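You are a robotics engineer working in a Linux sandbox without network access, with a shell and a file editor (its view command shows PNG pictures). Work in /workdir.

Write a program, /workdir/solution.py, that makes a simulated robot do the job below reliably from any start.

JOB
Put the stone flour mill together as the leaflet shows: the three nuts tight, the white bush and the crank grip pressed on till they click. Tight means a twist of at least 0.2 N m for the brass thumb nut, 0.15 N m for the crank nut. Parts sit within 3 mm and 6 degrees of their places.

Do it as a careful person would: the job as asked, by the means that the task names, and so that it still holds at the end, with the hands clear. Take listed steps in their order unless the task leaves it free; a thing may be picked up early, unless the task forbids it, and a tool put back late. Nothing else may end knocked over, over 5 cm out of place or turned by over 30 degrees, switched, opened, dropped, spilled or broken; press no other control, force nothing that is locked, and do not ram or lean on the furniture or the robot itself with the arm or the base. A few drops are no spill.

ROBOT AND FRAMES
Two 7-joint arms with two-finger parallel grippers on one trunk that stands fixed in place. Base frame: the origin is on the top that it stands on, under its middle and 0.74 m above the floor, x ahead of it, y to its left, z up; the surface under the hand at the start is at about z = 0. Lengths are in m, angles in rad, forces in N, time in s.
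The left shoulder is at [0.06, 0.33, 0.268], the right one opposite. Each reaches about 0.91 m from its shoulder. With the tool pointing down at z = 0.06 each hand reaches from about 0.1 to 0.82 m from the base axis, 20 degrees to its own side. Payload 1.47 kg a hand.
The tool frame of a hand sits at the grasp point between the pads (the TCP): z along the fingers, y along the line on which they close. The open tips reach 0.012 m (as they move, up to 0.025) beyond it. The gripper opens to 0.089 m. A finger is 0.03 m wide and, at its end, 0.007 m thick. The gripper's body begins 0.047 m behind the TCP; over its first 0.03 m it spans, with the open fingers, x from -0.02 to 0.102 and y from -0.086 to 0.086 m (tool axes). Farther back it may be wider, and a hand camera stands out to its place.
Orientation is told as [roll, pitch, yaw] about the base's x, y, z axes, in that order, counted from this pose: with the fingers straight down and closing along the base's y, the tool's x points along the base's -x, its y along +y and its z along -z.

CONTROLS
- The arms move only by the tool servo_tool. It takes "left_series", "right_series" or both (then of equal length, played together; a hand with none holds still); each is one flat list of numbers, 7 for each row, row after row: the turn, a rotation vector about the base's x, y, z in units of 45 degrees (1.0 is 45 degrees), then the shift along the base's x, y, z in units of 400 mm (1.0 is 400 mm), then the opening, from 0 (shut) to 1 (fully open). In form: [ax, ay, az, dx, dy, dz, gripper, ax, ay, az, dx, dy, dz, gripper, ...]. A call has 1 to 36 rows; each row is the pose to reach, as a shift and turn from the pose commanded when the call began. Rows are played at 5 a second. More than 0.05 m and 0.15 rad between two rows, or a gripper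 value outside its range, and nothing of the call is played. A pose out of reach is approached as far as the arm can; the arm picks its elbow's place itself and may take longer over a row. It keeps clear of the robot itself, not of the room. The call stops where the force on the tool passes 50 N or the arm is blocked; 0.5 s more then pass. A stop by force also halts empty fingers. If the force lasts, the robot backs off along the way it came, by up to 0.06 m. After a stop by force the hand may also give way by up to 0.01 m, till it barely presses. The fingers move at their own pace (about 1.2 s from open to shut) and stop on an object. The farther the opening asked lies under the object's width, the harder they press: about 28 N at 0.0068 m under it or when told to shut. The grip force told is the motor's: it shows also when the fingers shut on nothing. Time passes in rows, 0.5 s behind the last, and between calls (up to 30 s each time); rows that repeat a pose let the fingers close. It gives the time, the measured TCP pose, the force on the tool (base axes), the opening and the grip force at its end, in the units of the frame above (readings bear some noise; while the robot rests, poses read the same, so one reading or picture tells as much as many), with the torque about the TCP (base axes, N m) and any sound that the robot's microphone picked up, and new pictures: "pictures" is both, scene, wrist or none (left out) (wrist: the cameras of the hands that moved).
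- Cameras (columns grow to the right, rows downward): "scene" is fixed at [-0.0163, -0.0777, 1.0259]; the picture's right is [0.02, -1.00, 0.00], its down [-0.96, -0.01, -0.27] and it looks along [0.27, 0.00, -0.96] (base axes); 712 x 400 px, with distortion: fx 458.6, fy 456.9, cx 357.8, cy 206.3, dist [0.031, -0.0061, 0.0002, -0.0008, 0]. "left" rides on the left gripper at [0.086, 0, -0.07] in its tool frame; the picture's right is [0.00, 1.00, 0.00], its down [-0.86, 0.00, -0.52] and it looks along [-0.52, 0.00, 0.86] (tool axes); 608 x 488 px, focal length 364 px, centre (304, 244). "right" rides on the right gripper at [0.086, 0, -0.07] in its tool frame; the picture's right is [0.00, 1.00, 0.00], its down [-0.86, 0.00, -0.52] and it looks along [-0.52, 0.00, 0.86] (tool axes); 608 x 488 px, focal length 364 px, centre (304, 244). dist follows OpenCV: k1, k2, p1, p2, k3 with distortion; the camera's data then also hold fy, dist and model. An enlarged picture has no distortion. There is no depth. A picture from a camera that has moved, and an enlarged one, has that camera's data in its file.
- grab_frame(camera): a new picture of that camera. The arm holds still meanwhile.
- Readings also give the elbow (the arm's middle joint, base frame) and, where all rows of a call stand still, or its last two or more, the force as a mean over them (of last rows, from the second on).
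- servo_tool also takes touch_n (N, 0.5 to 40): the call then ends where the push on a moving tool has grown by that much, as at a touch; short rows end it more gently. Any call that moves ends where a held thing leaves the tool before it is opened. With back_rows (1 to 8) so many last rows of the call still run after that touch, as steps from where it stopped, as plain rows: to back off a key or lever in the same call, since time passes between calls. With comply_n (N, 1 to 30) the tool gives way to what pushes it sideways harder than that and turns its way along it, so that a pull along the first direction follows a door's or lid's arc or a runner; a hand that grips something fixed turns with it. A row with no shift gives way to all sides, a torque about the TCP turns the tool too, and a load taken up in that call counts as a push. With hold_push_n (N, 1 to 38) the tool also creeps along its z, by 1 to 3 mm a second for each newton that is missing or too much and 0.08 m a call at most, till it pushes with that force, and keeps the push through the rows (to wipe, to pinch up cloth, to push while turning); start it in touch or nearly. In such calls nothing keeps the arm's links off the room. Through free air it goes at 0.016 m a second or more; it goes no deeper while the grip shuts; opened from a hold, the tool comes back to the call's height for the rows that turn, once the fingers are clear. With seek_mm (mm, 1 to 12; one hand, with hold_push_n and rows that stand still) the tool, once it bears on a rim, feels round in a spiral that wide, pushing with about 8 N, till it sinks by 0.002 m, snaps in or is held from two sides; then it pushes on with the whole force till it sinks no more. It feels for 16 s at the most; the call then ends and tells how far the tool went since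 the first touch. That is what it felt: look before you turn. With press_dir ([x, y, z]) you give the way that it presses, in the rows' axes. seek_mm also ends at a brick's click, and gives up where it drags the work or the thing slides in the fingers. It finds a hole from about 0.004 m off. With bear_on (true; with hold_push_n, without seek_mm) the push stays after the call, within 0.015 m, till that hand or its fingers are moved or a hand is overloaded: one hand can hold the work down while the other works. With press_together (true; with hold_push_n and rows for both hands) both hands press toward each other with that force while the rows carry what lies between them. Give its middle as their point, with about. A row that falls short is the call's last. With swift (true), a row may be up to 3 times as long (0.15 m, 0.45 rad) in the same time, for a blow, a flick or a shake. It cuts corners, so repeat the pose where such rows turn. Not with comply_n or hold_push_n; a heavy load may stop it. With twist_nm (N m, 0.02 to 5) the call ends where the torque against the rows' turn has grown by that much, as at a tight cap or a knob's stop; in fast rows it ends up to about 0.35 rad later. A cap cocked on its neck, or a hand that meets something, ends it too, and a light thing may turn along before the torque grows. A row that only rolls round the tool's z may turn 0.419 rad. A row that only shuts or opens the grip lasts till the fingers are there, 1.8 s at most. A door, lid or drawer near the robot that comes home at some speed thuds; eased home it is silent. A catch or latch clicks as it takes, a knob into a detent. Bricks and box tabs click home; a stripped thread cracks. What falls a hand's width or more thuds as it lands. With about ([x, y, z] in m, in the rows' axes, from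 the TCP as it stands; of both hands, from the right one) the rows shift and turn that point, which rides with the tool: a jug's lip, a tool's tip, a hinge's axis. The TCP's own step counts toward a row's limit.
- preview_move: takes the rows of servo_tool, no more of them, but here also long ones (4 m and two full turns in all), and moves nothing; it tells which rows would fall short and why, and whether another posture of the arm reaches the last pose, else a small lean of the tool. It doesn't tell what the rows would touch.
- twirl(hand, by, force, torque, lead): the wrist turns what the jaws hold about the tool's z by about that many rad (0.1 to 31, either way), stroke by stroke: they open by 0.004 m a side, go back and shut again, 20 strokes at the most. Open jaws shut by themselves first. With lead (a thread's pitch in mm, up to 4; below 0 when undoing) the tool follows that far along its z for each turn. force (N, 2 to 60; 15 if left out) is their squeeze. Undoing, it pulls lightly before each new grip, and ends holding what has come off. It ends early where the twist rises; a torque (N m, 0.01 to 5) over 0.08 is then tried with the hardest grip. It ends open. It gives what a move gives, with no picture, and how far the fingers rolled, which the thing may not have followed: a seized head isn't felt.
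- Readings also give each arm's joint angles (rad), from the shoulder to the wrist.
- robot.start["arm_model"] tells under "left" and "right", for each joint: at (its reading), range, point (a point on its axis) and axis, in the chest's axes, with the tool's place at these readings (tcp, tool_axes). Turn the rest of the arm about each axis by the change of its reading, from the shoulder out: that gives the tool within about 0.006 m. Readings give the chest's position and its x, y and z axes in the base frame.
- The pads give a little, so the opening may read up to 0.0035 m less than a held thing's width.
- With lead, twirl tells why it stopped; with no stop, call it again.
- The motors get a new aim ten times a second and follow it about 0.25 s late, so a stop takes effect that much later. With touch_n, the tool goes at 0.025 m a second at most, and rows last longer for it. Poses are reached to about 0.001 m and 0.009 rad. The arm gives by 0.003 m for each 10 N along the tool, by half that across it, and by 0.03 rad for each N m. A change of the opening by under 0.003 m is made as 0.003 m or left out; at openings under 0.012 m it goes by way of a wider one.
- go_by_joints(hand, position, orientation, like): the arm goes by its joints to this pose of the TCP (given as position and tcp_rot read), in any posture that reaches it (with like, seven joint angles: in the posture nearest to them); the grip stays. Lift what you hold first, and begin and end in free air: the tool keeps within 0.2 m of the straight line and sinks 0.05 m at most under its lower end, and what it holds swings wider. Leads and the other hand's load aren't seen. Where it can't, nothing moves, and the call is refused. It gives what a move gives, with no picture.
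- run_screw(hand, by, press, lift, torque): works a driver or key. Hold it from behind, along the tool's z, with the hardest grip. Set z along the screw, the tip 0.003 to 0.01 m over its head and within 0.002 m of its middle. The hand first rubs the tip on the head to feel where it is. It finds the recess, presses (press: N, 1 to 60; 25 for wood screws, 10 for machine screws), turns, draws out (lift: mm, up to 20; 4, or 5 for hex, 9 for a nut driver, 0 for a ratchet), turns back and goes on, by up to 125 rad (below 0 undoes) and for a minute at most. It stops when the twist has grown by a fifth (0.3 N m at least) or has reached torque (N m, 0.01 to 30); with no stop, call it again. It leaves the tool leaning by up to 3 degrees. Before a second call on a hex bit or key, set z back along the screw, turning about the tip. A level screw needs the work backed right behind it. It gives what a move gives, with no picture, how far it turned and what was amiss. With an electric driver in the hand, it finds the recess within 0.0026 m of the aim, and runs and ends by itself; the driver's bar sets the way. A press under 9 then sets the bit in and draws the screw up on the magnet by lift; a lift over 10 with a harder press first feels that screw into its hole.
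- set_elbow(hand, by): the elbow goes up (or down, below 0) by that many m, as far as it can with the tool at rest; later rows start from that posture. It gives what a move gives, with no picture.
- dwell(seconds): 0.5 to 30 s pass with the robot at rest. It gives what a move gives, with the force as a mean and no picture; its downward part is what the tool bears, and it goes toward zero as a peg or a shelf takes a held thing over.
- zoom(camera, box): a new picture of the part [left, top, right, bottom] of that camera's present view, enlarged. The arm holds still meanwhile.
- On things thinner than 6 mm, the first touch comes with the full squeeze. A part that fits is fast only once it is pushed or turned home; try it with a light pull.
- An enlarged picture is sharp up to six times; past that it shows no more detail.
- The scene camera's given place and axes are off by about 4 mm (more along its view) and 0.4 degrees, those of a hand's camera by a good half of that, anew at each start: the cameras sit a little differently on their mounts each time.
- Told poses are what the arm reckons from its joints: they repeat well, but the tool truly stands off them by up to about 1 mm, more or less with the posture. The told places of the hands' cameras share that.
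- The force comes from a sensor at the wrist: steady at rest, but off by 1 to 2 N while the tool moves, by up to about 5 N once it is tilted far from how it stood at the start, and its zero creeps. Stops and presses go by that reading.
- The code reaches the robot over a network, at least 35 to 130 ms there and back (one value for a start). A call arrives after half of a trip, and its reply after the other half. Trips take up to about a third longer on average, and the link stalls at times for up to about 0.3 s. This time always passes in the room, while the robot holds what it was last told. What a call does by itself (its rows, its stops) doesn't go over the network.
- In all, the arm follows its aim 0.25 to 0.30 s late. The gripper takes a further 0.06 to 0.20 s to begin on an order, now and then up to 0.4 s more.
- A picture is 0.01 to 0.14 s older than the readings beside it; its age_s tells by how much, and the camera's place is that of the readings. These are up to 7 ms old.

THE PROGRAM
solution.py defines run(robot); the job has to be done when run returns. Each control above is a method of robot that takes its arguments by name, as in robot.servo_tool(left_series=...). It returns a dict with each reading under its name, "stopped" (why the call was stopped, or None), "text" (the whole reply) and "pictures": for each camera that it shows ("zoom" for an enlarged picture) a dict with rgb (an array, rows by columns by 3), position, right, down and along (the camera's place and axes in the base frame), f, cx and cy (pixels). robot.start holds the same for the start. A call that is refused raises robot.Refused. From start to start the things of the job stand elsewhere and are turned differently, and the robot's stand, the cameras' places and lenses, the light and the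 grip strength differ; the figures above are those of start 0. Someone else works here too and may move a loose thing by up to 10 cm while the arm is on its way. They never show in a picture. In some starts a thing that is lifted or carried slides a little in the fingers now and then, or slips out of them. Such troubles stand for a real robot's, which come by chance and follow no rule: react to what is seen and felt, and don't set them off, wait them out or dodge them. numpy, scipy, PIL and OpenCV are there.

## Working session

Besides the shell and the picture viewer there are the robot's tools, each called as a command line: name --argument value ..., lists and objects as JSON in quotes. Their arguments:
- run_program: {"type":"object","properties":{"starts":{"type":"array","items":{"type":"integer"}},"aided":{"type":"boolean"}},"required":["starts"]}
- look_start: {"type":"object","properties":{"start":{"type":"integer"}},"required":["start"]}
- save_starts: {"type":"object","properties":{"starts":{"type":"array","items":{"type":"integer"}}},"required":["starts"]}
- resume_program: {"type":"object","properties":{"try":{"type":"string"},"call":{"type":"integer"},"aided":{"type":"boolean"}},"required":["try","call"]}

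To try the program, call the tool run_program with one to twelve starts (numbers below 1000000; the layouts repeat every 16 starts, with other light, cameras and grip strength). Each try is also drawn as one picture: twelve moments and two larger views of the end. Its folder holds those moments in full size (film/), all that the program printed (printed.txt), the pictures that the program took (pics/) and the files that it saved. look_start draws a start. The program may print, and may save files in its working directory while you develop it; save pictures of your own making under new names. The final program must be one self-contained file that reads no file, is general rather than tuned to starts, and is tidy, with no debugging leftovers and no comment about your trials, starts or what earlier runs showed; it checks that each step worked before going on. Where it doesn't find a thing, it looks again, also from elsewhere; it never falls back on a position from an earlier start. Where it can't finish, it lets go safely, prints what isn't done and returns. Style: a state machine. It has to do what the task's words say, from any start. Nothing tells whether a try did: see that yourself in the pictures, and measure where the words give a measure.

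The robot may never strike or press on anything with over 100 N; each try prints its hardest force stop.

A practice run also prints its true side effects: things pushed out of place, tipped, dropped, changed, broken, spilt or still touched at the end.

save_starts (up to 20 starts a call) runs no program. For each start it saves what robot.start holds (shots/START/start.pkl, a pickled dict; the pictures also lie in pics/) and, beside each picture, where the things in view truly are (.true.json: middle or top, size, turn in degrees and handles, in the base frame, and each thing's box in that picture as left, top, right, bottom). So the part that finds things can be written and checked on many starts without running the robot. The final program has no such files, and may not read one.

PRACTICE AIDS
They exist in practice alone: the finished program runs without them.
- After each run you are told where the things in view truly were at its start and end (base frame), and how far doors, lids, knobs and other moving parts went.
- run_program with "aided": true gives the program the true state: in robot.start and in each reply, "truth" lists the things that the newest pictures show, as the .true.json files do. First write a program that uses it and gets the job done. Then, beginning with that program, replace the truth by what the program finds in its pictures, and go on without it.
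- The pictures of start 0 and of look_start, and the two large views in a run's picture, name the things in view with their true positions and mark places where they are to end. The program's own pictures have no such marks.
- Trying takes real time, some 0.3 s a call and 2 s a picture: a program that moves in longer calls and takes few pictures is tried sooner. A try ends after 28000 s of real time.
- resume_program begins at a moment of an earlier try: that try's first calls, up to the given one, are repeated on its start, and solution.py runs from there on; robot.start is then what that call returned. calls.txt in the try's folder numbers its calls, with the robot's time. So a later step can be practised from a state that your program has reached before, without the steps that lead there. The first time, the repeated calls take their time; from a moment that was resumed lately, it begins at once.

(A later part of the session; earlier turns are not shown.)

```bash
cd /workdir/work; sed -n 1,370p src/h_job.py
```

```text
# ---------------------------------------------------------------- the state machine

SEATED = 1.8 * MM
CAUGHT = {State.TIGHTEN: 1.5 * MM, State.SQUEEZE: 10 * MM}
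GIVE = 0.15 * MM
CRANK_AND_GRIP = 46 * MM
PATIENCE = 12
STROKE = 4.8
ELBOW_OUT = 1.4
STATIONS = ((0.29, 0.66, 2), (0.30, 0.46, 3), (0.53, 0.48, 2), (0.56, 0.20, 2), (0.46, 0.05, 1), (0.30, 0.30, 1),
            (0.26, 0.14, 2), (0.20, 0.06, 1))
UNKNOWN_TABLE = [column(0.1, 0, 0.15, half=(0.15, 1)), column(0.55, 0, CLUTTER_TOP, half=(0.3, 1)),
                 column(0.78, 0, 1, half=(0.1, 1))]


def hover_over(tool, thing):
    return tool.raised(max(0.03, thing.top + 0.055 - tool.p[2]))


class Job:
    """Each state is a method that does its work and returns the next state."""

    def __init__(self, robot):
        self.robot = robot
        self.arms = [Arm(robot, side) for side in SIDES]
        self.room = Room(self.arms)
        self.planner = Planner(self.room)
        self.step = self.errand = self.sought = self.first_sight = None
        self.setbacks, self.rounds, self.jams = (collections.Counter() for _ in range(3))
        self.surveys = self.clicks_before = 0
        self.map_in_doubt = False

    def run(self, state=State.SURVEY):
        while state:
            try:
                state = getattr(self, state.name.lower())()
            except (Trouble, self.robot.Refused) as trouble:
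                self.note_setback(f"could not {state.value}: {trouble}")
                state = {State.RECOVER: State.LEAVE, State.LEAVE: None}.get(state, State.RECOVER)

    def note_setback(self, text, weight=1):
        print(f"{self.step.kind.name if self.step else 'mill'}: {text}")
        self.setbacks[self.step] += weight

    @property
    def worn_out(self):
        return self.setbacks[self.step] + self.rounds[self.step] / 4 > PATIENCE

    @property
    def clicks(self):
        return sum(arm.clicks for arm in self.arms)

    # -- moving

    def travel(self, arm, goal):
        """Takes a hand and its load to a pose in free air."""
        if np.linalg.norm(goal.p - arm.aim.p) < 0.045 and goal.angle_to(arm.aim) < 0.3:
            there = arm.move(goal, 0.02)
        else:
            if abs(arm.joints[2]) > ELBOW_OUT:
                arm.move(arm.within_reach(Pose((*arm.aim.p[:2], 0.52), arm.aim.R)))
            points = hand_points(max(arm.width, arm.opening))
            if arm.load:
                points = np.vstack([points, arm.in_hand(part_points(arm.load.kind))])
            route = Space(self.room, arm, (arm.load,), self.room.other(arm).aim).route(goal, points)
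            there = route and self.follow(arm, *route, goal)
        if not there:
            if "left the tool" not in str(arm.reply["stopped"]):
                self.room.denied.append((arm, goal))
                if arm.reply["stopped"] or np.linalg.norm(arm.force) > 10:
                    self.note_setback(f"the {arm.side} hand met something on its way", 3)
                    self.map_in_doubt = True
            raise Trouble(f"the {arm.side} hand did not get there")

    @staticmethod
    def follow(arm, rise, swings, goal):
        def reach(pose):
            return np.linalg.norm(pose.p - arm.aim.p) < 2 * MM or arm.move(pose)

        return reach(rise) and all(itertools.starmap(arm.swing_to, swings)) and reach(goal)

    def park(self, arm):
        if apart(arm.tool.p, arm.parking.p) > 0.02:
            self.travel(arm, arm.parking)

    def take_over(self, arm):
        self.park(self.room.other(arm))
        self.planner.busy = arm

    def descend(self, arm, tool, opening):
        """Comes down to a pose with the jaws at an opening, ready to stop at a touch."""
        arm.opening, arm.retreat = opening, arm.aim
        legs = [(tool.raised(0.02), 0.02), (tool, 5 * MM)]
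        arm.play([arm.aim] + path(arm.aim, legs), touch_n=8)
        if np.linalg.norm(arm.tool.p - tool.p) > 2.5 * MM:
            if self.setbacks[self.step]:
                self.room.denied.append((arm, tool))
            raise Trouble("something is in the fingers' way")

    @staticmethod
    def let_go(arm, thing, opening):
        """Opens the jaws and rises to where the camera has the part in view."""
        arm.load, arm.retreat, arm.opening = None, None, opening
        arm.play([arm.aim] + path(arm.aim, [(arm.aim.raised(0.01), 0.01), (hover_over(arm.aim, thing), 0.025)]))

    # -- looking

    def measure(self, thing, guess, view, search):
        """Fits a part that rests on something to a close picture. A standing shaft's turn shows only at its head."""
        by_head = thing.kind is SHAFT and attitude(guess) == 0
        turns = ((-8, -4, 0, 4, 8) if search > 5 * MM else (-3, 0, 3)) if thing.period and not by_head else (0,)
        freedom = Freedom((search, search, 0), (5 * MM, 5 * MM, 0, 0, 0, 0.1 * (len(turns) > 1)),
                          [(0, 0, turn) for turn in np.radians(turns)])
        fit = fit_model(thing.kind.solids, guess, [view], freedom, self.room.bodies(thing))
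        head = by_head and self.measure_head(thing, fit.pose, view, MM)
        return Fit(Pose(fit.pose.p, head.pose.R), fit.share, fit.count) if head and head.seen and head.share > 0.5 else fit

    def measure_head(self, shaft, guess, view, search):
        turns = [(0, 0, turn) for turn in np.radians(range(-30, 30, 3))]
        freedom = Freedom((search, search, 0), (2 * MM, 2 * MM, 0, 0, 0, 0.1), turns, guess.R)
        return fit_model(HEAD.solids, guess, [view.cut(guess(HEAD.corners), search + 4 * MM)], freedom,
                         self.room.bodies(shaft))

    def sight_lean(self, arm, shaft):
        """Finds the shaft's holder and its head, and from these whether it leans against the side of its socket."""
        holder = self.room.holders[0]
        view = arm.close_view(holder.corners, 0.015)
        block = self.measure(Thing(BLOCK, holder.pose), holder.pose, view, 12 * MM)
        if block.seen:
            holder.pose, socket = block.pose, np.array([0, 0, 13 * MM])
            upright = flat(*block.pose.p[:2], 5 * MM, shaft.pose.yaw)
            head = self.measure_head(shaft, upright, view, 0.016)
            tilt = cross(UP, unit(head.pose(HEAD.middle) - upright(socket)))
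            R = turned(tilt * (head.seen and np.linalg.norm(tilt) > 0.06)) @ upright.R
            shaft.pose = Pose(upright(socket) - R @ socket, R)

    def sight(self, arm, thing, search, turns=(0.0,)):
        """Looks at a part, which may be turned by any of these angles; notes where it is,
        and tells whether it was there."""
        if thing.kind is CRANK and thing.pose.p[2] > BASE.height:
            return self.sight_crank(arm, thing)
        view, fits, body = arm.close_view(thing.corners, search + 2 * MM), [], thing.pose(extent([thing.kind.body])[0])
        guesses = [(thing.pose.spun(turn, thing.middle), search, 0.96 if turn else 1.0) for turn in turns]
        guesses += [(thing.pose.spun(math.pi, body), search, 0.96)] * (math.pi in turns and apart(body, thing.middle) > 3 * MM)
        for guess, reach, odds in guesses + [(thing.pose, 2 * MM, 1.04)] * (thing.kind is BASE):
            fit = self.measure(thing, guess, view, reach)
            fits.append((fit.share * odds, fit))
        fit = max(fits, key=lambda pair: pair[0])[1]
        if not fit.seen:
            return False
        if thing.kind is BASE:
            self.room.move_mill(fit.pose)
        else:
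            thing.pose = fit.pose
        return True

    def sight_crank(self, arm, crank):
        """Finds how the crank is turned on its shaft. Its end may hang a little till its nut is tight."""
        room = self.room
        hub = flat(*room.fitted(SHAFT).pose.p[:2], step_of(CRANK).at[2], crank.pose.yaw)
        droops = (0.0,) if any(thing.kind is CRANK_NUT and thing.fast for thing in room.mill) else (0.0, 0.05, 0.1)
        for span in (0.24, math.pi):
            yaws = np.arange(-span, span, 0.02)
            view = arm.close_view(np.vstack([hub.spun(yaw)(CRANK.corners) for yaw in yaws]))
            turns = [turn_of(about_z(yaw) @ turned((0, droop, 0))) for yaw in yaws for droop in droops]
            spread = (2 * MM, 2 * MM, 0, *(0.003 + 0.2 * max(droops),) * 2, 0.1)
            freedom = Freedom((1.5 * MM, 1.5 * MM, 0), spread, turns, hub.R, np.zeros(3))
            fit = fit_model(CRANK.solids, hub, [view], freedom, room.bodies(crank))
            if fit.seen and fit.share > 0.45:
                level_pose = flat(*fit.pose.p, fit.pose.yaw)
                for grip in (thing for thing in room.mill if thing.kind is GRIP):
                    grip.pose = level_pose @ crank.pose.inverse @ grip.pose
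                crank.pose = level_pose
                return True
        return False

    def sight_twice(self, arm, thing):
        """Finds the place and the height of a part under the hand by looking at it from two sides."""
        across, targets = [], []
        for side in sorted((-1, 1), key=lambda side: side * arm.sign * arm.joints[6]):
            arm.wind_to(side * TURN / 4)
            fit = self.measure(thing, thing.pose, arm.close_view(thing.corners, 8 * MM), 6 * MM)
            if not fit.seen:
                raise Trouble(f"the {thing.kind.name} is not where it was")
            middle = fit.pose(thing.kind.middle)
            ray = unit(middle - arm.tool(arm.mount.p))
            across.append(np.eye(3) - np.outer(ray, ray))
            targets.append(across[-1] @ middle)
        thing.pose = thing.pose.shifted(np.linalg.solve(sum(across), sum(targets)) - thing.middle)

    def sight_peg(self, arm, kind, owner):
        """Sets a part's place right by a peg on it, looking past the held part on both sides."""
        peg, start, fits = Thing(kind, owner.pose), arm.aim, []
        for side in (-1, 1):
            arm.move(start.shifted(side * 0.035 * start.R[:, 1]), 0.02)
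            fits.append(self.measure(peg, peg.pose, arm.close_view(peg.corners, 5.5 * MM), 3.5 * MM))
        places = [fit.pose.p for fit in fits if fit.seen and fit.share > 0.85 * max(each.share for each in fits)]
        if not places:
            raise Trouble(f"the {kind.name} is not where it was")
        owner.pose = Pose(np.mean(places, axis=0), owner.pose.R)

    def identify(self, arm, thing):
        """Finds from close by which way up a stray part lies, and tells whether it is that part at all.
        The more often it has been missed, the less is asked of the fit, for it may be leaning on something."""
        view, kind, fits = arm.close_view(thing.corners, 0.02), thing.kind, []
        solids, bodies = [*kind.solids, *kind.marks], self.room.bodies(thing)
        least = 0.45 - 0.025 * sum(other.kind is kind for other in self.room.doubts)
        for guise in (guise for guise in guises(kind, True) if guise.kind is kind):
            turns = [(0, 0, yaw) for yaw in np.arange(0, guise.period or 0.01, 2 * MM / extent(solids)[1])]
            freedom = Freedom((10 * MM, 10 * MM, 0), (5 * MM, 5 * MM, 0, 0, 0, 0.1 * bool(guise.period)), turns)
            fits.append(fit_model(solids, guise.pose.shifted(thing.middle * (1, 1, 0)), [view], freedom, bodies))
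        poses = [fit.pose for fit in fits if fit.seen and fit.share > least]
        thing.pose = max(poses, key=lambda pose: evidence(solids, pose, view, bodies), default=thing.pose)
        thing.stray = False
        return bool(poses) and kind.unlike(Shot(view, arm.grey).colour_of(thing)) < 4.5

    @staticmethod
    def measure_load(arm, view, guess, search=0.0):
        """Fits the held part, free to have slid and swung between the pads; the pose is in the tool's frame."""
        kind = arm.load.kind
        turns = [(0, turn, 0) for turn in (np.linspace(-0.3, 0.3, 7) if search else (0,))]
        freedom = Freedom((search, 0, search), (3 * MM, 0.5 * MM, 3 * MM, 0.003, 0.1, 0.05 if kind.period else 0),
                          turns, arm.tool.R)
        fit = fit_model(kind.solids, arm.tool @ guess, [view], freedom)
        return Fit(arm.tool.inverse @ fit.pose, fit.share, fit.count)

    def mind_load(self, arm):
        """Tells whether the held part can be made out, and notes it if it has slid since it was taken.
        A picture tells little along its line of sight, so a shift that way counts for less."""
        if not arm.laden:
            raise Trouble("it is no longer held")
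        first, middle = self.first_sight, arm.load.kind.middle
        view = arm.close_view(arm.load.corners, 8 * MM)
        fit = self.measure_load(arm, view, first.pose)
        if fit.share < 0.85 * first.share:
            wide = self.measure_load(arm, view, first.pose, 8 * MM)
            fit = wide if wide.share > 1.15 * fit.share else fit
        if fit.share < 0.15:
            return False
        shift, ray = fit.pose(middle) - first.pose(middle), unit(first.pose(middle) - arm.mount.p)
        if np.linalg.norm(shift - 0.75 * (shift @ ray) * ray) > 0.8 * MM or fit.pose.angle_to(first.pose) > 0.05:
            arm.in_hand = fit.pose @ first.pose.inverse @ arm.in_hand
            arm.load.pose, self.first_sight = arm.tool @ arm.in_hand, fit
        return True

    def lookout(self, arm, above, mate):
        """The pose next to this one from which the held part hides least of its mate."""
        space, choices = Space(self.room, arm), []
        for back, side in itertools.product((0, 0.015, 0.03, 0.045), (0, -0.025, 0.025)):
            tool = above.shifted(above.R @ (-back, side, 0))
            bodies = [(arm.load.kind.solids, tool @ arm.in_hand), *self.room.bodies(mate)]
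            if space.comfort(tool) > 0 or back == side == 0:
                count = len(contour(mate.kind.solids, mate.pose, arm.view_of(arm.lens, tool), 3 * MM, bodies)[0])
                choices.append(((count + 20) * (1 - 5 * math.hypot(back, side)), tool))
        return max(choices, key=lambda choice: choice[0])[1]

    def goal(self, mate):
        """The errand's goal on the mill as that has last been seen."""
        seat, period = self.room.seat(self.step, mate), self.step.period
        turn = wrap(self.errand.goal.yaw - seat.yaw)
        return seat.spun(turn - wrap(turn, period) if period else turn)

    def photograph(self, arm):
        """Shots from all over one side of the table, from other places each time."""
        self.take_over(arm)
        back, aside = 0.02 * (self.surveys % 3), 0.04 * (self.surveys % 2)
        stations = [hand_pose((x - back * (x > 0.4), arm.sign * (y + aside), 0.33 + 0.1 * bool(arm.load)),
                              arm.sign * quarters * TURN / 4, 0.35) for x, y, quarters in STATIONS]
        pictures = []
        for station in stations if apart(arm.aim.p, arm.parking.p) < 0.1 else stations[::-1]:
            if Space(self.room, arm).ease(station, hand_points(OPEN), 0.0) > 0:
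                self.travel(arm, station)
                if not arm.load and arm.opening < OPEN:
                    arm.set_opening(OPEN)
                pictures.append((arm.picture(), arm.tool, np.vstack([each.spine for each in self.arms])))
        return arm.shots(pictures)

    # -- the states

    def survey(self):
        room, sought = self.room, self.sought
        room.clutter = UNKNOWN_TABLE
        order = sorted(self.arms, key=lambda arm: arm is not self.planner.busy)
        albums = [self.photograph(arm) for arm in order]
        shots, held = albums[0] + albums[1], [arm.load for arm in self.arms]
        for thing in room.loose:
            if thing is sought or (thing not in held and seen_through(thing, shots)):
                room.things.remove(thing)
        if sought and sought.kind is BASE:
            find_mill(room, shots)
        found = find_parts(room.missing, room.things, room, shots, 1.0, self.surveys > 0)
        if not self.surveys:
            for arm, album, tilt in zip(order, albums, camera_tilts(albums, found)):
                arm.mount = arm.mount @ tilt
                for shot in album:
                    shot.view.pose = shot.view.pose @ tilt
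        room.add(found, shots)
        for least in (0.7, 0.45)[:1 + (self.surveys > 0)]:
            room.add(find_parts(room.missing, room.things, room, shots, least, self.surveys > 0), shots)
        map_room(room, shots)
        self.sought, self.map_in_doubt, self.surveys = None, False, self.surveys + 1
        if room.missing:
            self.note_setback("not found: " + ", ".join(kind.name for kind in room.missing), 3)
            return State.LEAVE if self.worn_out else State.SURVEY
        return State.ALIGN if any(held) else State.CHOOSE

    def search(self):
        self.note_setback(f"the {self.sought.kind.name} is not where it was")
        self.room.doubts.append(Thing(self.sought.kind, self.sought.pose))
        return State.RECOVER if self.worn_out else State.SURVEY

    def choose(self):
        for self.step in LEAFLET:
            thing = self.room.done(self.step)
            if thing and (thing.fast or not self.step.fasten):
                continue
            self.rounds[self.step] += 1
            if self.worn_out:
                return State.LEAVE
            if self.map_in_doubt:
                return State.SURVEY
            if thing:
                return self.step.fasten
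            self.errand = self.planner.errand_for(self.step)
            if not self.errand:
                self.note_setback("found no way to bring it", 3)
                return State.SURVEY
            return State.LOCATE
        self.step = None
        return State.LEAVE if self.worn_out else State.FINISH

    def locate(self):
        errand = self.errand
        arm, thing, before = errand.arm, errand.thing, errand.thing.pose
        self.take_over(arm)
        if arm.opening > errand.hold.opening + 5 * MM:
            arm.set_opening(errand.hold.opening)
        self.travel(arm, hover_over(thing.pose @ errand.grasp, thing))
        if thing.kind is SHAFT and attitude(thing.pose) == 0 and thing.pose.p[2] > 2.5 * MM:
            self.sight_lean(arm, thing)
        alike = (-0.35, 0.35) if thing.kind is RUNNER else (math.pi,) * (thing.period == TURN and thing.kind is not BASE)
        if (thing.stray and not self.identify(arm, thing)) or not self.sight(arm, thing, 12 * MM, (0.0, *alike)):
            self.sought = thing
            return State.SEARCH
        moved = apart(before(thing.kind.middle), thing.middle) > 5 * MM or before.angle_to(thing.pose) > 0.1
        return State.CHOOSE if moved else State.GRASP

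    def grasp(self):
        errand = self.errand
        arm, thing, hold = errand.arm, errand.thing, errand.hold
        self.descend(arm, thing.pose @ errand.grasp, hold.opening)
        if hold is PUSHER:
            return State.SHOVE
        self.sought = thing
        arm.shut_on(None if hold.loose else hold.width)
        self.sought = None
        if thing.kind is BASE:
            return State.DRAG
        view = arm.close_view(thing.corners, 8 * MM)
        fit = self.measure(thing, thing.pose, view, 2 * MM)
        arm.load, arm.in_hand = thing, arm.tool.inverse @ (fit.pose if fit.seen else thing.pose)
        self.first_sight = self.measure_load(arm, view, arm.in_hand)
        if not arm.move(arm.aim.raised(0.035), 0.012):
            raise Trouble("it did not come along")
        arm.retreat = None
        return State.ALIGN if errand.step else State.SET_DOWN

    def set_down(self):
```

```bash
cd /workdir/work; sed -n 371,700p src/h_job.py; cat src/z_run.py
```

```text
        errand = self.errand
        arm, thing, goal = errand.arm, errand.thing, errand.goal
        self.travel(arm, goal.raised(0.03) @ arm.in_hand.inverse)
        legs = [(goal.raised(0.01), 5 * MM)] * self.mind_load(arm) + [(goal.raised(-0.006), 1.2 * MM)]
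        arm.play(path(arm.aim, [(pose @ arm.in_hand.inverse, step) for pose, step in legs]), touch_n=5)
        thing.pose = goal
        self.let_go(arm, thing, errand.hold.opening)
        thing.pose, thing.stray = settled(thing.kind, goal), self.setbacks[self.step] > 0
        if self.sight(arm, thing, 6 * MM + apart(thing.pose.p, goal.p) / 3) or self.worn_out:
            return State.CHOOSE
        self.sought = thing
        return State.SEARCH

    def shove(self):
        errand, arm, before = self.errand, self.errand.arm, self.errand.arm.tool.p
        arm.move(errand.goal @ errand.grasp, 4 * MM, touch_n=30 if errand.thing.kind is BASE else 6)
        shift = arm.tool.p - before
        arm.move(arm.aim.shifted(6 * MM * unit(errand.thing.pose.p - errand.goal.p)))
        return self.after_sliding(shift * (1, 1, 0))

    def drag(self):
        arm, before = self.errand.arm, self.errand.arm.tool.p
        arm.haul(self.errand.goal.p - self.room.base.pose.p)
        return self.after_sliding((arm.tool.p - before) * (1, 1, 0))

    def after_sliding(self, shift):
        """Notes that the errand's part has been slid over the table. The mill is looked at anew."""
        arm, thing = self.errand.arm, self.errand.thing
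        self.let_go(arm, thing, self.errand.hold.opening)
        if thing.kind is not BASE:
            thing.pose, thing.stray = thing.pose.shifted(shift), True
            return State.CHOOSE
        self.room.move_mill(thing.pose.shifted(shift))
        if self.errand.hold is not PUSHER and self.sight(arm, thing, 8 * MM, (0.0, -0.33, 0.33)):
            return State.CHOOSE
        self.sought = thing
        return State.SURVEY if self.errand.hold is PUSHER else State.SEARCH

    def align(self):
        room, step, arm = self.room, self.step, self.errand.arm
        goal = self.goal(step.over)
        above = goal.raised(self.over_mill - goal.p[2]) @ arm.in_hand.inverse
        self.travel(arm, self.lookout(arm, above, room.fitted(step.over)))
        if not self.mind_load(arm) or (arm.in_hand @ self.errand.grasp).lean > 0.25:
            raise Trouble("it sits askew in the fingers")
        if not self.sight_mates(arm):
            self.sought = room.base
            return State.SEARCH
        if step.peg:
            self.sight_peg(arm, step.peg, room.fitted(step.over))
        return State.SLIDE if step.kind is DRAWER else State.INSERT

    def sight_mates(self, arm):
        """Looks at the base and at what the step's part goes on, and tells whether the base was there."""
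        if not self.sight(arm, self.room.base, 8 * MM):
            return False
        for mate in dict.fromkeys((self.step.onto, self.step.over)):
            if mate not in (BASE, RUNNER) and self.step.peg is not TIP:
                self.sight(arm, self.room.fitted(mate), 4 * MM)
        return True

    @property
    def over_mill(self):
        """The height at which the held part passes over all of the mill."""
        return max(thing.top for thing in self.room.mill) + 0.012

    def insert(self):
        step, arm = self.step, self.errand.arm
        start, end = self.goal(step.over), self.goal(step.onto)
        rest, past, tries = end.p[2], -0.5 * MM if step.kind is GRIP else 4 * MM, self.jams[step]
        nudge = 0.3 * MM * min(tries, 3) * about_z(2.4 * tries)[:, 0] * step.delicate

        def tool(pose, height):
            return pose.raised(height - pose.p[2]).shifted(nudge) @ arm.in_hand.inverse

        def short():
            return (arm.load.pose.p[2] - rest) * arm.laden

        def go_on():
            """Gives way to what pushes from the side and goes on down, for as long as that gets further."""
            before = math.inf
            while SEATED < short() < before - MM:
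                before, eased = short(), arm.aim.shifted(GIVE * (arm.force - free) * (1, 1, 0))
                arm.play([eased.raised(MM)] + line(eased, eased.raised(-before - past), 1.5 * MM), touch_n=step.push)

        free, self.clicks_before = arm.force, self.clicks
        legs = [(tool(start, self.over_mill), 0.02), (tool(start, step.entry + 3 * MM), 5 * MM)]
        if step.entry > rest + 0.01:
            legs += [(tool(start, step.entry - 4 * MM), MM), (tool(end, rest + 5 * MM), 3 * MM)]
        arm.play(path(arm.aim, [*legs, (tool(end, rest - past), MM)]), touch_n=step.push)
        held = arm.in_hand
        if short() > SEATED:
            go_on()
            if short() > SEATED and not step.delicate:
                arm.play([arm.aim] * 3, hold_push_n=9, seek_mm=3)
                go_on()
            if arm.laden:
                self.mind_load(arm)
        reached = arm.load.pose
        down = short() <= SEATED or reached.p[2] < step.entry - CAUGHT.get(step.fasten, math.inf)
        if not arm.laden or (down and apart(reached.p, end.p) < 3 * MM and reached.lean < 0.15):
            return State.CHECK
        self.jams[step] += 1
        self.note_setback(f"it stuck {np.linalg.norm(reached.p - end.p) / MM:.0f} mm from its seat")
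        arm.move(arm.aim.raised(self.over_mill - reached.p[2]), 0.01)
        return State.ALIGN if self.jams[step] % 3 and arm.in_hand is held else State.RECOVER

    def slide(self):
        arm, drawer, end = self.errand.arm, self.errand.thing, self.goal(BASE)
        start = drawn_out(end, DRAWER_RUN + 0.008).raised(0.008)
        self.travel(arm, start @ arm.in_hand.inverse)
        self.mind_load(arm)
        marks = ((DRAWER_RUN, 5 * MM), (DRAWER_RUN - 0.016, MM), (0.0, 3 * MM))
        legs = [(drawn_out(end, out).raised(0.6 * MM) @ arm.in_hand.inverse, step) for out, step in marks]
        arm.play(path(arm.aim, legs), touch_n=self.step.push)
        short = (end.p - drawer.pose.p) @ end.R[:, 1]
        if short > 3 * MM:
            self.note_setback(f"it stuck {short / MM:.0f} mm before its place")
            arm.move(arm.aim.shifted((start.p - drawer.pose.p) * (1, 1, 0)), 0.01)
            return State.ALIGN if self.setbacks[self.step] % 3 else State.RECOVER
        drawer.pose, drawer.step = sagging(end), self.step
        self.let_go(arm, drawer, self.errand.hold.opening)
        return State.CHOOSE

    def shut(self):
        step, drawer = self.step, self.room.done(self.step)
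        ease, arm, grasp = self.planner.at_knob(drawer)
        if ease <= 0:
            raise Trouble("no hand gets at its knob")
        self.take_over(arm)
        arm.set_opening(DRAWER_KNOB.opening)
        self.travel(arm, hover_over(drawer.pose @ grasp, drawer))
        if not self.sight(arm, drawer, 6 * MM):
            raise Trouble("it is not where it was")
        self.descend(arm, drawer.pose @ grasp, DRAWER_KNOB.opening)
        arm.shut_on(DRAWER_KNOB.width)
        home = drawn_out(self.room.seat(step), -step.proud)
        marks = (((home.p - drawer.pose.p) @ home.R[:, 1], MM), (4 * MM, 3 * MM), (-4 * MM, MM))
        legs = [(drawn_out(home, out).raised(0.7 * MM) @ grasp, length) for out, length in marks]
        arm.play(path(arm.aim, legs), touch_n=step.push)
        drawer.pose = drawn_out(home, max((home.p - (arm.tool @ grasp.inverse).p) @ home.R[:, 1], 0))
        self.let_go(arm, drawer, DRAWER_KNOB.opening)
        felt = drawer.pose
        if not self.sight(arm, self.room.base, 4 * MM):
            raise Trouble("the base is not where it was")
        self.sight(arm, drawer, 4 * MM)
        gaps_left = [apart(pose.p, self.room.base.pose(step.at)) for pose in (felt, drawer.pose)]
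        if min(gaps_left) > 1.5 * MM or max(gaps_left) > 5 * MM:
            raise Trouble(f"it stands {max(gaps_left) / MM:.0f} mm off its place")
        drawer.fast = True
        print("drawer: shut")
        return State.CHOOSE

    def check(self):
        step, arm, thing = self.step, self.errand.arm, self.errand.thing

        def sits():
            seat = self.room.seat(step).p
            return apart(thing.pose.p, seat) < 3 * MM and (step.fasten or thing.pose.p[2] < seat[2] + 2.5 * MM)

        thing.pose, slipped = self.goal(step.onto), not arm.laden
        self.let_go(arm, thing, self.errand.hold.opening)
        if slipped or not (self.sight(arm, thing, 5 * MM) and sits()):
            arm.move(arm.aim.raised(max(self.over_mill + 0.03 - arm.aim.p[2], 0.0)))
            self.sight_mates(arm)
            thing.pose, self.sought = self.goal(step.onto), thing
            self.sight_twice(arm, thing)
            if thing.pose.p[2] < step.at[2] - 2.5 * MM:
                return State.SEARCH
            self.sought = None
        if sits():
            thing.step = step
            print(f"{step.kind.name}: in place")
        else:
            self.note_setback("it does not sit in its place")
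        return State.CHOOSE

    def come_over(self, arm, thing, tool):
        """Takes a hand over a round part on the mill, and returns its working pose as set right by close looks."""
        before = thing.pose.p
        self.travel(arm, hover_over(tool, thing))
        if not self.sight(arm, self.room.base, 8 * MM):
            raise Trouble("the mill is not where it was")
        self.sight_twice(arm, thing)
        return tool.shifted(thing.pose.p - before)

    def look_at_crank(self):
        """Takes a hand over the crank's nut and looks at the mill; returns that arm and its pose at the nut."""
        room, hold = self.room, CRANK_NUT.holds[0]
        nut, own = room.fitted(CRANK_NUT), [thing for thing in room.mill if thing.kind in (CRANK, GRIP, CRANK_NUT)]
        _, arm, tool = self.planner.over(nut.pose(hold.spot), hold, own)
        self.take_over(arm)
        self.travel(arm, hover_over(tool, max(own, key=lambda thing: thing.top)))
        if not (self.sight(arm, room.base, 8 * MM) and self.sight_crank(arm, room.fitted(CRANK))):
            arm.wind_to(math.pi / 2 * (-1) ** round(self.setbacks[self.step]))
            if not (self.sight(arm, room.base, 8 * MM) and self.sight_crank(arm, room.fitted(CRANK))):
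                raise Trouble("the crank can't be made out")
        return arm, grasp_pose(nut.pose(hold.spot), hold, tool.yaw)

    def clamp_crank(self, width, nut):
        """Closes a level hand over and under the crank's end; returns that arm and the other hand's pose."""
        self.look_at_crank()
        crank = self.room.fitted(CRANK)
        own = [thing for thing in self.room.mill if thing.kind in (CRANK, GRIP, CRANK_NUT)]
        ease, arm, tool, partner = self.planner.clamp(crank.pose, width, *own, nut=nut)
        if ease <= 0:
            raise Trouble("no hand gets at the crank")
        self.take_over(arm)
        arm.set_opening(width + CLAMP_SLACK)
        self.travel(arm, tool.advanced(-STAND_OFF))
        arm.retreat = arm.aim
        if not arm.move(tool, 5 * MM, touch_n=8):
            raise Trouble("something is in the fingers' way")
        arm.shut_on(width)
        return arm, partner

    @staticmethod
    def run_down(arm, nut):
        """Spins a nut down in long strokes, slowly on its last turn, till it resists."""
        fall = THREAD * STROKE / TURN
        for _ in range(12):
            nut.pose, arm.opening = nut.pose.raised(-fall), nut.kind.holds[0].width + 8 * MM
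            arm.wind_to(-STROKE / 2)
            arm.opening = 0.0
            arm.play([arm.aim, arm.aim.raised(-fall)])
            if not arm.roll(STROKE, 0.4 if nut.pose.p[2] > nut.step.at[2] + THREAD else 0.18, twist_nm=0.12):
                break
        arm.opening = nut.kind.holds[0].width + 8 * MM
        arm.wind_to(0.0)

    def tighten(self):
        step, nut, holder = self.step, self.room.done(self.step), None
        hold = nut.kind.holds[0]
        if nut.kind is CRANK_NUT:
            holder, tool = self.clamp_crank(CRANK.height, True)
            arm = self.room.other(holder)
            tool = grasp_pose(nut.pose(hold.spot), hold, tool.yaw)
        else:
            _, arm, tool = self.planner.over(nut.pose(hold.spot), hold, (nut,))
            self.take_over(arm)
        tool = self.come_over(arm, nut, tool)
        self.descend(arm, Pose(tool.p, arm.aim.R), hold.opening)
        self.run_down(arm, nut)
        tight = any(arm.twirl(2, step.twist + 0.1) for _ in range(4))
        nut.pose = nut.pose.raised(step.at[2] - nut.pose.p[2])
        self.let_go(arm, nut, hold.opening)
        if holder:
            holder.back_off()
        self.sight_twice(arm, nut)
        if not tight or nut.pose.p[2] > step.at[2] + step.proud / 2:
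            raise Trouble("it did not come down tight")
        nut.fast = True
        print(f"{nut.kind.name}: tight")
        return State.CHOOSE

    def press(self):
        bush, astride = self.room.done(self.step), Hold(18, 0)
        _, arm, tool = self.planner.over(bush.pose((0, 0, BUSH.height)), astride, self.room.mill)
        self.take_over(arm)
        tool = Pose(self.come_over(arm, bush, tool).p, arm.aim.R)
        self.descend(arm, tool.raised(5 * MM), astride.width)
        arm.move(tool.raised(-4 * MM), MM, touch_n=2)
        arm.lean(30)
        arm.back_off()
        bush.fast = self.clicks > self.clicks_before
        if not bush.fast:
            raise Trouble("it did not click")
        bush.pose = bush.pose.raised(self.step.at[2] - bush.pose.p[2])
        print("bush: clicked home")
        return State.CHOOSE

    def squeeze(self):
        grip = self.room.done(self.step)
        if self.clicks == self.clicks_before:
            self.clamp_crank(CRANK_AND_GRIP, False)[0].back_off()
        grip.fast = self.clicks > self.clicks_before
        if not grip.fast:
            raise Trouble("it did not click")
        grip.pose = grip.pose.raised(self.step.at[2] - grip.pose.p[2])
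        print("crank grip: clicked home")
        return State.CHOOSE

    def finish(self):
        room, (arm, tool) = self.room, self.look_at_crank()
        nut, crank, hold = room.fitted(CRANK_NUT), room.fitted(CRANK), CRANK_NUT.holds[0]
        turn = wrap(crank.pose.yaw - room.base.pose.yaw)
        if abs(turn) < math.radians(1.5):
            return State.LEAVE
        tool = self.come_over(arm, nut, tool)
        arm.wind_to(-turn / 2)
        self.descend(arm, Pose(tool.p, arm.aim.R), hold.opening)
        arm.shut_on(hold.width)
        start, past = arm.tool.yaw, math.copysign(0.1, turn) if abs(turn) > 0.2 else 0.0
        angles = [*np.linspace(0, turn + past, 3 + int(abs(turn) / 0.1)), turn]
        arm.play([arm.aim.spun(-angle) for angle in angles], twist_nm=0.1)
        for thing in (crank, room.fitted(GRIP)):
            thing.pose = thing.pose.spun(wrap(arm.tool.yaw - start), nut.pose.p)
        self.let_go(arm, nut, hold.opening)
        self.setbacks[None] += 3
        return State.CHOOSE

    def recover(self):
        reply = self.robot.dwell(seconds=0.5)
        for arm in self.arms:
            arm.note(reply)
            arm.arrived(arm.aim)
        for arm in sorted(self.arms, key=lambda arm: arm.tool.R[2, 2]):
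            if arm.laden:
                pick = Errand(arm.load, arm, self.errand.hold, arm.in_hand.inverse, self.errand.rest, 1.0, 0.0)
                self.errand = self.planner.put_away([pick], self.planner.spaces((arm.load,)))
                if not self.errand:
                    raise Trouble("there is no free spot")
                return State.SET_DOWN
            if arm.load:
                self.sought, arm.load = arm.load, None
            if arm.retreat:
                arm.back_off()
        return State.SEARCH if self.sought and not self.worn_out else State.CHOOSE

    def leave(self):
        for arm in self.arms:
            self.park(arm)
        for step in LEAFLET:
            thing = self.room.done(step)
            if not thing:
                print(f"not done: the {step.kind.name} is not fitted")
            elif step.fasten and not thing.fast:
                print(f"not done: the {step.kind.name} is not made fast")
        return None


def run(robot):
    Job(robot).run()
```

```bash
cd /workdir/work; cat src/d_arm.py
```

```text
# ---------------------------------------------------------------- the arms

OPEN = 0.0888
DOWN = np.diag([-1.0, 1.0, -1.0])
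MOUNT = Pose((0.0855, 0.0, -0.0695), turned((0.0, -0.5436, 0.0)) @ about_z(math.pi / 2))
SIDES = ("left", "right")
UPPER_ARM, FOREARM, ELBOW_SET, WRIST, WRIST_OFFSET = 0.2977, 0.3512, 0.2225, 0.247, 0.076
LINK_RADIUS = 0.055


class Trouble(Exception):
    """A step did not go as it should; the state machine decides what comes next."""


def hand_pose(p, yaw, pitch=0.0):
    """A tool pose with the fingers down, pitched about the line on which they close."""
    return Pose(p, about_z(yaw) @ turned((0.0, pitch, 0.0)) @ DOWN)


def tip_length(opening):
    """How far the finger tips reach beyond the TCP."""
    return math.sqrt(0.055 ** 2 - (0.035465 - (OPEN - opening) / 2) ** 2) - 0.030


def line(start, goal, step=0.04, turn=0.13):
    """Rows from one pose straight to another."""
    swing = turn_of(goal.R @ start.R.T)
    count = max(1, math.ceil(np.linalg.norm(goal.p - start.p) / step), math.ceil(np.linalg.norm(swing) / turn))
    return [Pose(start.p + (goal.p - start.p) * share, turned(swing * share) @ start.R)
            for share in np.arange(1, count + 1) / count]


def path(start, legs):
    """Rows along several legs, each a goal with the length of its rows."""
    rows = []
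    for goal, step in legs:
        rows += line(rows[-1] if rows else start, goal, step)
    return rows


def fingers(opening):
    """The two fingers as solids in the tool's frame."""
    half, tip = opening / 2 / MM, tip_length(opening) / MM
    return [Box(-15, 15, side * half, side * (half + thick), tip - high, tip - low)
            for side in (-1, 1) for thick, low, high in ((7.3, 0, 11), (14, 11, 58))]


def hand_body(opening):
    """The rest of the gripper, its camera and the wrist as solids in the tool's frame."""
    half, tip = opening / 2 / MM, tip_length(opening) / MM
    knuckle = min(86, half + 50)
    return [Box(-19, 19, -half - 25, half + 25, -70, tip - 58), Box(-27, 27, -50, 50, -100, -47),
            Box(-19, 19, -knuckle, knuckle, -100, -min(35 + 0.6 * half, 58)), Box(-38, 38, -50, 50, -160, -100),
            Box(27, 103, -17, 17, -100, -62), Box(-56, -35, -25, 25, -118, -78), Box(-46, 46, -46, 46, -300, -160)]


def finger_lines(opening):
    """The straight edges of the fingers that their own camera sees."""
    half, tip = opening / 2 / MM, tip_length(opening) / MM - 1.25
    lines = []
    for s in (-1, 1):
        lines += [[(-10, s * half, tip), (10, s * half, tip)],
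                  [(-14, s * half, tip - 5), (-14, s * half, tip - 32)],
                  [(15, s * (half + 6.95), tip - 5), (15, s * (half + 6.95), tip - 16)]]
    return [Wire(points, closed=False) for points in lines]


def camera_mount(pictures):
    """How a camera sits on its hand, from where its pictures show the open fingers."""
    freedom = Freedom((8 * MM,) * 3, (5 * MM,) * 3 + (0.003,) * 3, pivot=MOUNT.p)
    mounts = [fit_model(finger_lines(OPEN), Pose(), [View(picture, MOUNT)], freedom).pose.inverse for picture in pictures]
    shift = np.median([mount.p for mount in mounts], axis=0)
    return min(mounts, key=lambda mount: np.linalg.norm(mount.p - shift)) @ MOUNT


class Arm:
    """One arm: its latest readings, the pose it was last told, what it holds, and its camera."""

    def __init__(self, robot, side):
        self.robot, self.side = robot, side
        self.sign = 1 if side == "left" else -1
        self.model = {name: np.array(value, float) for name, value in robot.start["arm_model"][side].items()}
        self.chest = np.array(robot.start["chest position"], float)
        self.shoulder = self.chest + self.model["point"][0]
        self.parking = hand_pose(self.shoulder * (1, 1, 0) + (0.02, self.sign * 0.42, 0.35), -self.sign * TURN / 4)
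        self.mount, self.lens, self.grey = MOUNT, robot.start["pictures"][side], None
        self.opening = self.gripped = OPEN
        self.load = self.in_hand = self.retreat = None
        self.clicks = 0
        self.note(robot.start)
        self.aim = self.tool

    def note(self, reply):
        def reading(name):
            return np.array(reply[f"{self.side}_{name}"], float)

        self.tool = Pose(reading("position"), Rotation.from_euler("xyz", reading("tcp_rot")).as_matrix() @ DOWN)
        self.force, self.joints = reading("wrist_force"), reading("joint angles")
        self.width, self.squeeze = float(reading("gripper_width")), float(reading("gripper_force"))
        self.clicks += any(sound in str(reply.get("heard")) for sound in ("snap", "click"))
        self.reply = reply
        if self.load:
            self.load.pose = self.tool @ self.in_hand

    @property
    def laden(self):
        """Whether the jaws still stand at the width of the part that they took."""
        return self.load is not None and self.width > self.gripped - 3 * MM

    @property
    def spine(self):
        """Points along the arm from its foot to its wrist."""
        return np.vstack([np.linspace(self.shoulder * (1, 1, 0), self.shoulder, 9), self.frames(self.joints)[1]])

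    # -- posture

    def posture(self, pose):
        """The joint angles that reach a pose with the elbow straight up, and the spare reach."""
        hub, z = pose((0.0, 0.0, -WRIST)) - self.shoulder, pose.R[:, 2]
        forearm = unit(hub * (1, 1, 0))
        for _ in range(6):
            offset = unit(forearm - (forearm @ z) * z)
            x, y, up = hub - WRIST_OFFSET * offset
            bearing, out = math.atan2(y, x), math.hypot(x, y)
            span = math.hypot(out, up)
            bend = (UPPER_ARM ** 2 + span ** 2 - FOREARM ** 2) / (2 * UPPER_ARM * span)
            upper = math.atan2(up, out) + math.acos(min(max(bend, -1), 1))
            fore = math.atan2(up - UPPER_ARM * math.sin(upper), out - UPPER_ARM * math.cos(upper)) - ELBOW_SET
            forearm = np.array([math.cos(fore) * math.cos(bearing), math.cos(fore) * math.sin(bearing), math.sin(fore)])
        across = np.array([-math.sin(bearing), math.cos(bearing), 0.0])
        roll = angle_about(forearm, across, cross(forearm, z))
        wind = angle_about(z, offset, pose.R[:, 0])
        joints = np.array([-self.sign * bearing, 1.392 - upper, 0.0, 0.1815 + upper - fore, -self.sign * roll,
                           math.acos(min(max(forearm @ z, -1), 1)), -self.sign * wind])
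        return joints, UPPER_ARM + FOREARM - 5 * MM - span

    def frames(self, joints):
        """The tool's pose at these joint angles, and points along the arm from the shoulder to the wrist."""
        pose, points = Pose(self.chest), []
        for point, R in zip(self.model["point"], turned(self.model["axis"] * (joints - self.model["at"])[:, None])):
            points.append(pose(point))
            pose = pose @ Pose(point - R @ point, R)
        links = np.vstack([np.linspace(points[a], points[b], 6)[1:] for a, b in ((1, 3), (3, 4))])
        return pose @ Pose(self.model["tcp"], self.model["tool_axes"].T), links

    def swing(self, start, goal):
        """What the arm passes through when its joints turn evenly from one posture to another."""
        count = 3 + int(np.abs(goal - start) @ (20, 15, 10, 15, 8, 8, 3))
        return [self.frames(joints) for joints in np.linspace(start, goal, count)]

    def wound(self, pose, angle):
        """A pose with the fingers down, turned till the last joint stands at this angle."""
        return pose.spun(self.sign * (angle - self.posture(pose)[0][6]))

    def within_reach(self, pose):
        inward = unit((self.shoulder - pose.p) * (1, 1, 0))
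        for _ in range(60):
            if self.posture(pose)[1] >= 0.008:
                break
            pose = pose.shifted(0.004 * inward)
        return pose

    # -- motion

    def series(self, rows):
        values, turn = [], np.zeros(3)
        for pose in rows:
            short = turn_of(pose.R @ self.aim.R.T)
            turn = short if np.linalg.norm(short - turn) < math.pi else short - TURN * unit(short)
            values += [*turn / (math.pi / 4), *(pose.p - self.aim.p) / 0.4, min(max(self.opening / OPEN, 0.0), 1.0)]
        return [float(value) for value in values]

    def servo(self, rows, **options):
        self.note(self.robot.servo_tool(**{f"{self.side}_series": self.series(rows)}, pictures="none", **options))

    def arrived(self, goal):
        """Tells whether the tool got to where it was sent, and keeps track of the pose it was told."""
        off, twist, load = self.tool.p - goal.p, turn_of(self.tool.R @ goal.R.T), np.linalg.norm(self.force)
        there = np.linalg.norm(off) < (4 + 0.4 * load) * MM and np.linalg.norm(twist) < 0.04
        there, trust = there and not self.reply["stopped"], 0.15 * (load < 4)
        self.aim = Pose(goal.p + trust * off, turned(trust * twist) @ goal.R) if there else self.tool
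        return there

    def play(self, rows, **options):
        """Plays rows and tells whether all of them were reached."""
        while rows:
            now, rows = rows[:36], rows[36:]
            self.servo(now, **options)
            if not self.arrived(now[-1]):
                return False
        return True

    def move(self, goal, step=0.04, **options):
        """Goes straight to a pose and comes to rest there."""
        return self.play(line(self.aim, goal, step) + [goal], **options)

    def roll(self, angle, step=0.4, **options):
        """Turns the tool clockwise about its own axis, once the jaws are at their opening."""
        angles = np.linspace(0, angle, 1 + math.ceil(abs(angle) / step))
        return self.play([self.aim @ flat(0, 0, yaw=part) for part in angles], **options)

    def wind_to(self, angle):
        """Rolls till the last joint stands at this angle, counted clockwise."""
        return self.roll(angle + self.sign * self.joints[6])

    def set_opening(self, opening):
        self.opening = opening
        self.play([self.aim])

    def shut_on(self, width=None):
        """Shuts the jaws, and makes sure that they hold something, of this width if one is given."""
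        self.set_opening(0.0)
        if self.squeeze < 20:
            self.play([self.aim] * 3)
        width = width or max(self.width, 4.5 * MM)
        if abs(self.width - width) > 2.5 * MM:
            raise Trouble(f"the jaws closed to {self.width / MM:.0f} mm")
        self.gripped = width

    def swing_to(self, goal, joints):
        """Goes by the joints to a pose and posture, or else along the same way in rows."""
        orientation = Rotation.from_matrix(goal.R @ DOWN).as_euler("xyz")
        try:
            self.note(self.robot.go_by_joints(hand=self.side, position=goal.p.tolist(),
                                              orientation=orientation.tolist(), like=joints.tolist()))
        except self.robot.Refused:
            stops = [tool for tool, _ in self.swing(self.joints, joints)[1:-1]] + [goal]
            return self.play(path(self.aim, [(stop, 0.04) for stop in stops]))
        return self.arrived(goal)

    def twirl(self, by, torque):
        """Screws on what lies between the jaws, and tells whether the torque was reached."""
        self.note(self.robot.twirl(hand=self.side, by=by, torque=torque, lead=THREAD / MM))
        self.aim, self.opening = self.tool, self.width
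        return "torque" in str(self.reply["stopped"])

    def back_off(self):
        """Opens the jaws a little and goes back to the free pose that the tool came from."""
        goal, self.retreat, self.opening = self.retreat, None, min(self.width + 0.016, OPEN)
        self.play([self.aim] + line(self.aim, Pose(goal.p, self.aim.R), 0.012))

    def lean(self, force):
        """Presses straight down till something clicks, making up for the arm's give."""
        outward, start = unit((self.aim.p - self.shoulder) * (1, 1, 0)), self.aim
        clicks = self.clicks
        for _ in range(16):
            more = min(force + 2 - self.force[2], 4)
            goal = self.aim.shifted(MM * (0.12 * self.force * (1, 1, 0) - more * (0.45 * UP + 0.2 * outward)))
            self.servo([goal])
            self.aim = self.tool if self.reply["stopped"] else goal
            sunk = start.p[2] - self.tool.p[2]
            if self.clicks > clicks or self.reply["stopped"] or self.force[2] > force or sunk > 6 * MM:
                break
        self.move(start, 4 * MM)

    def haul(self, shift):
        """Drags a heavy thing over the table with part of its weight taken off, and then eases off."""
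        start, end = self.aim, self.aim.raised(3 * MM).shifted(shift + 5 * MM * unit(shift))
        self.servo(path(start, [(start.raised(3 * MM), MM), (end, 4 * MM)]))
        self.aim = self.tool if self.reply["stopped"] else end
        self.move(Pose((*self.tool.p[:2], start.p[2]), start.R), 3 * MM)

    # -- the camera

    def view_of(self, picture, tool=None):
        tool = tool or self.tool
        return View(picture, tool @ self.mount, [(fingers(self.width), tool)])

    def shots(self, pictures):
        """Shots from wide pictures, each with the tool's pose and the robot's links.
        The first ones also tell how the camera sits and how it shows the table."""
        if self.grey is None:
            self.mount = camera_mount([picture for picture, _, _ in pictures])
            self.grey = table_grey([self.view_of(picture) for picture, _, _ in pictures])
        return [Shot(self.view_of(picture, tool), self.grey, links) for picture, tool, links in pictures]

    def picture(self):
        return self.robot.grab_frame(camera=self.side)["pictures"][self.side]

    def close_view(self, points, margin=4 * MM):
        """An enlarged picture that takes in the given points."""
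        whole = self.view_of(self.lens)
        size = whole.size.astype(float)
        pixels = np.clip(whole.project(points), 0, size)
        span = np.ptp(pixels, axis=0) + 2 * margin / abs(whole.grain(np.mean(points, axis=0)))
        half = size / 2 * np.clip((span / size).max(), 1 / 6, 1.0)
        middle = np.clip((pixels.min(0) + pixels.max(0)) / 2, half, size - half)
        box = [int(round(value)) for value in (*(middle - half), *(middle + half))]
        return self.view_of(self.robot.zoom(camera=self.side, box=box)["pictures"]["zoom"])
```

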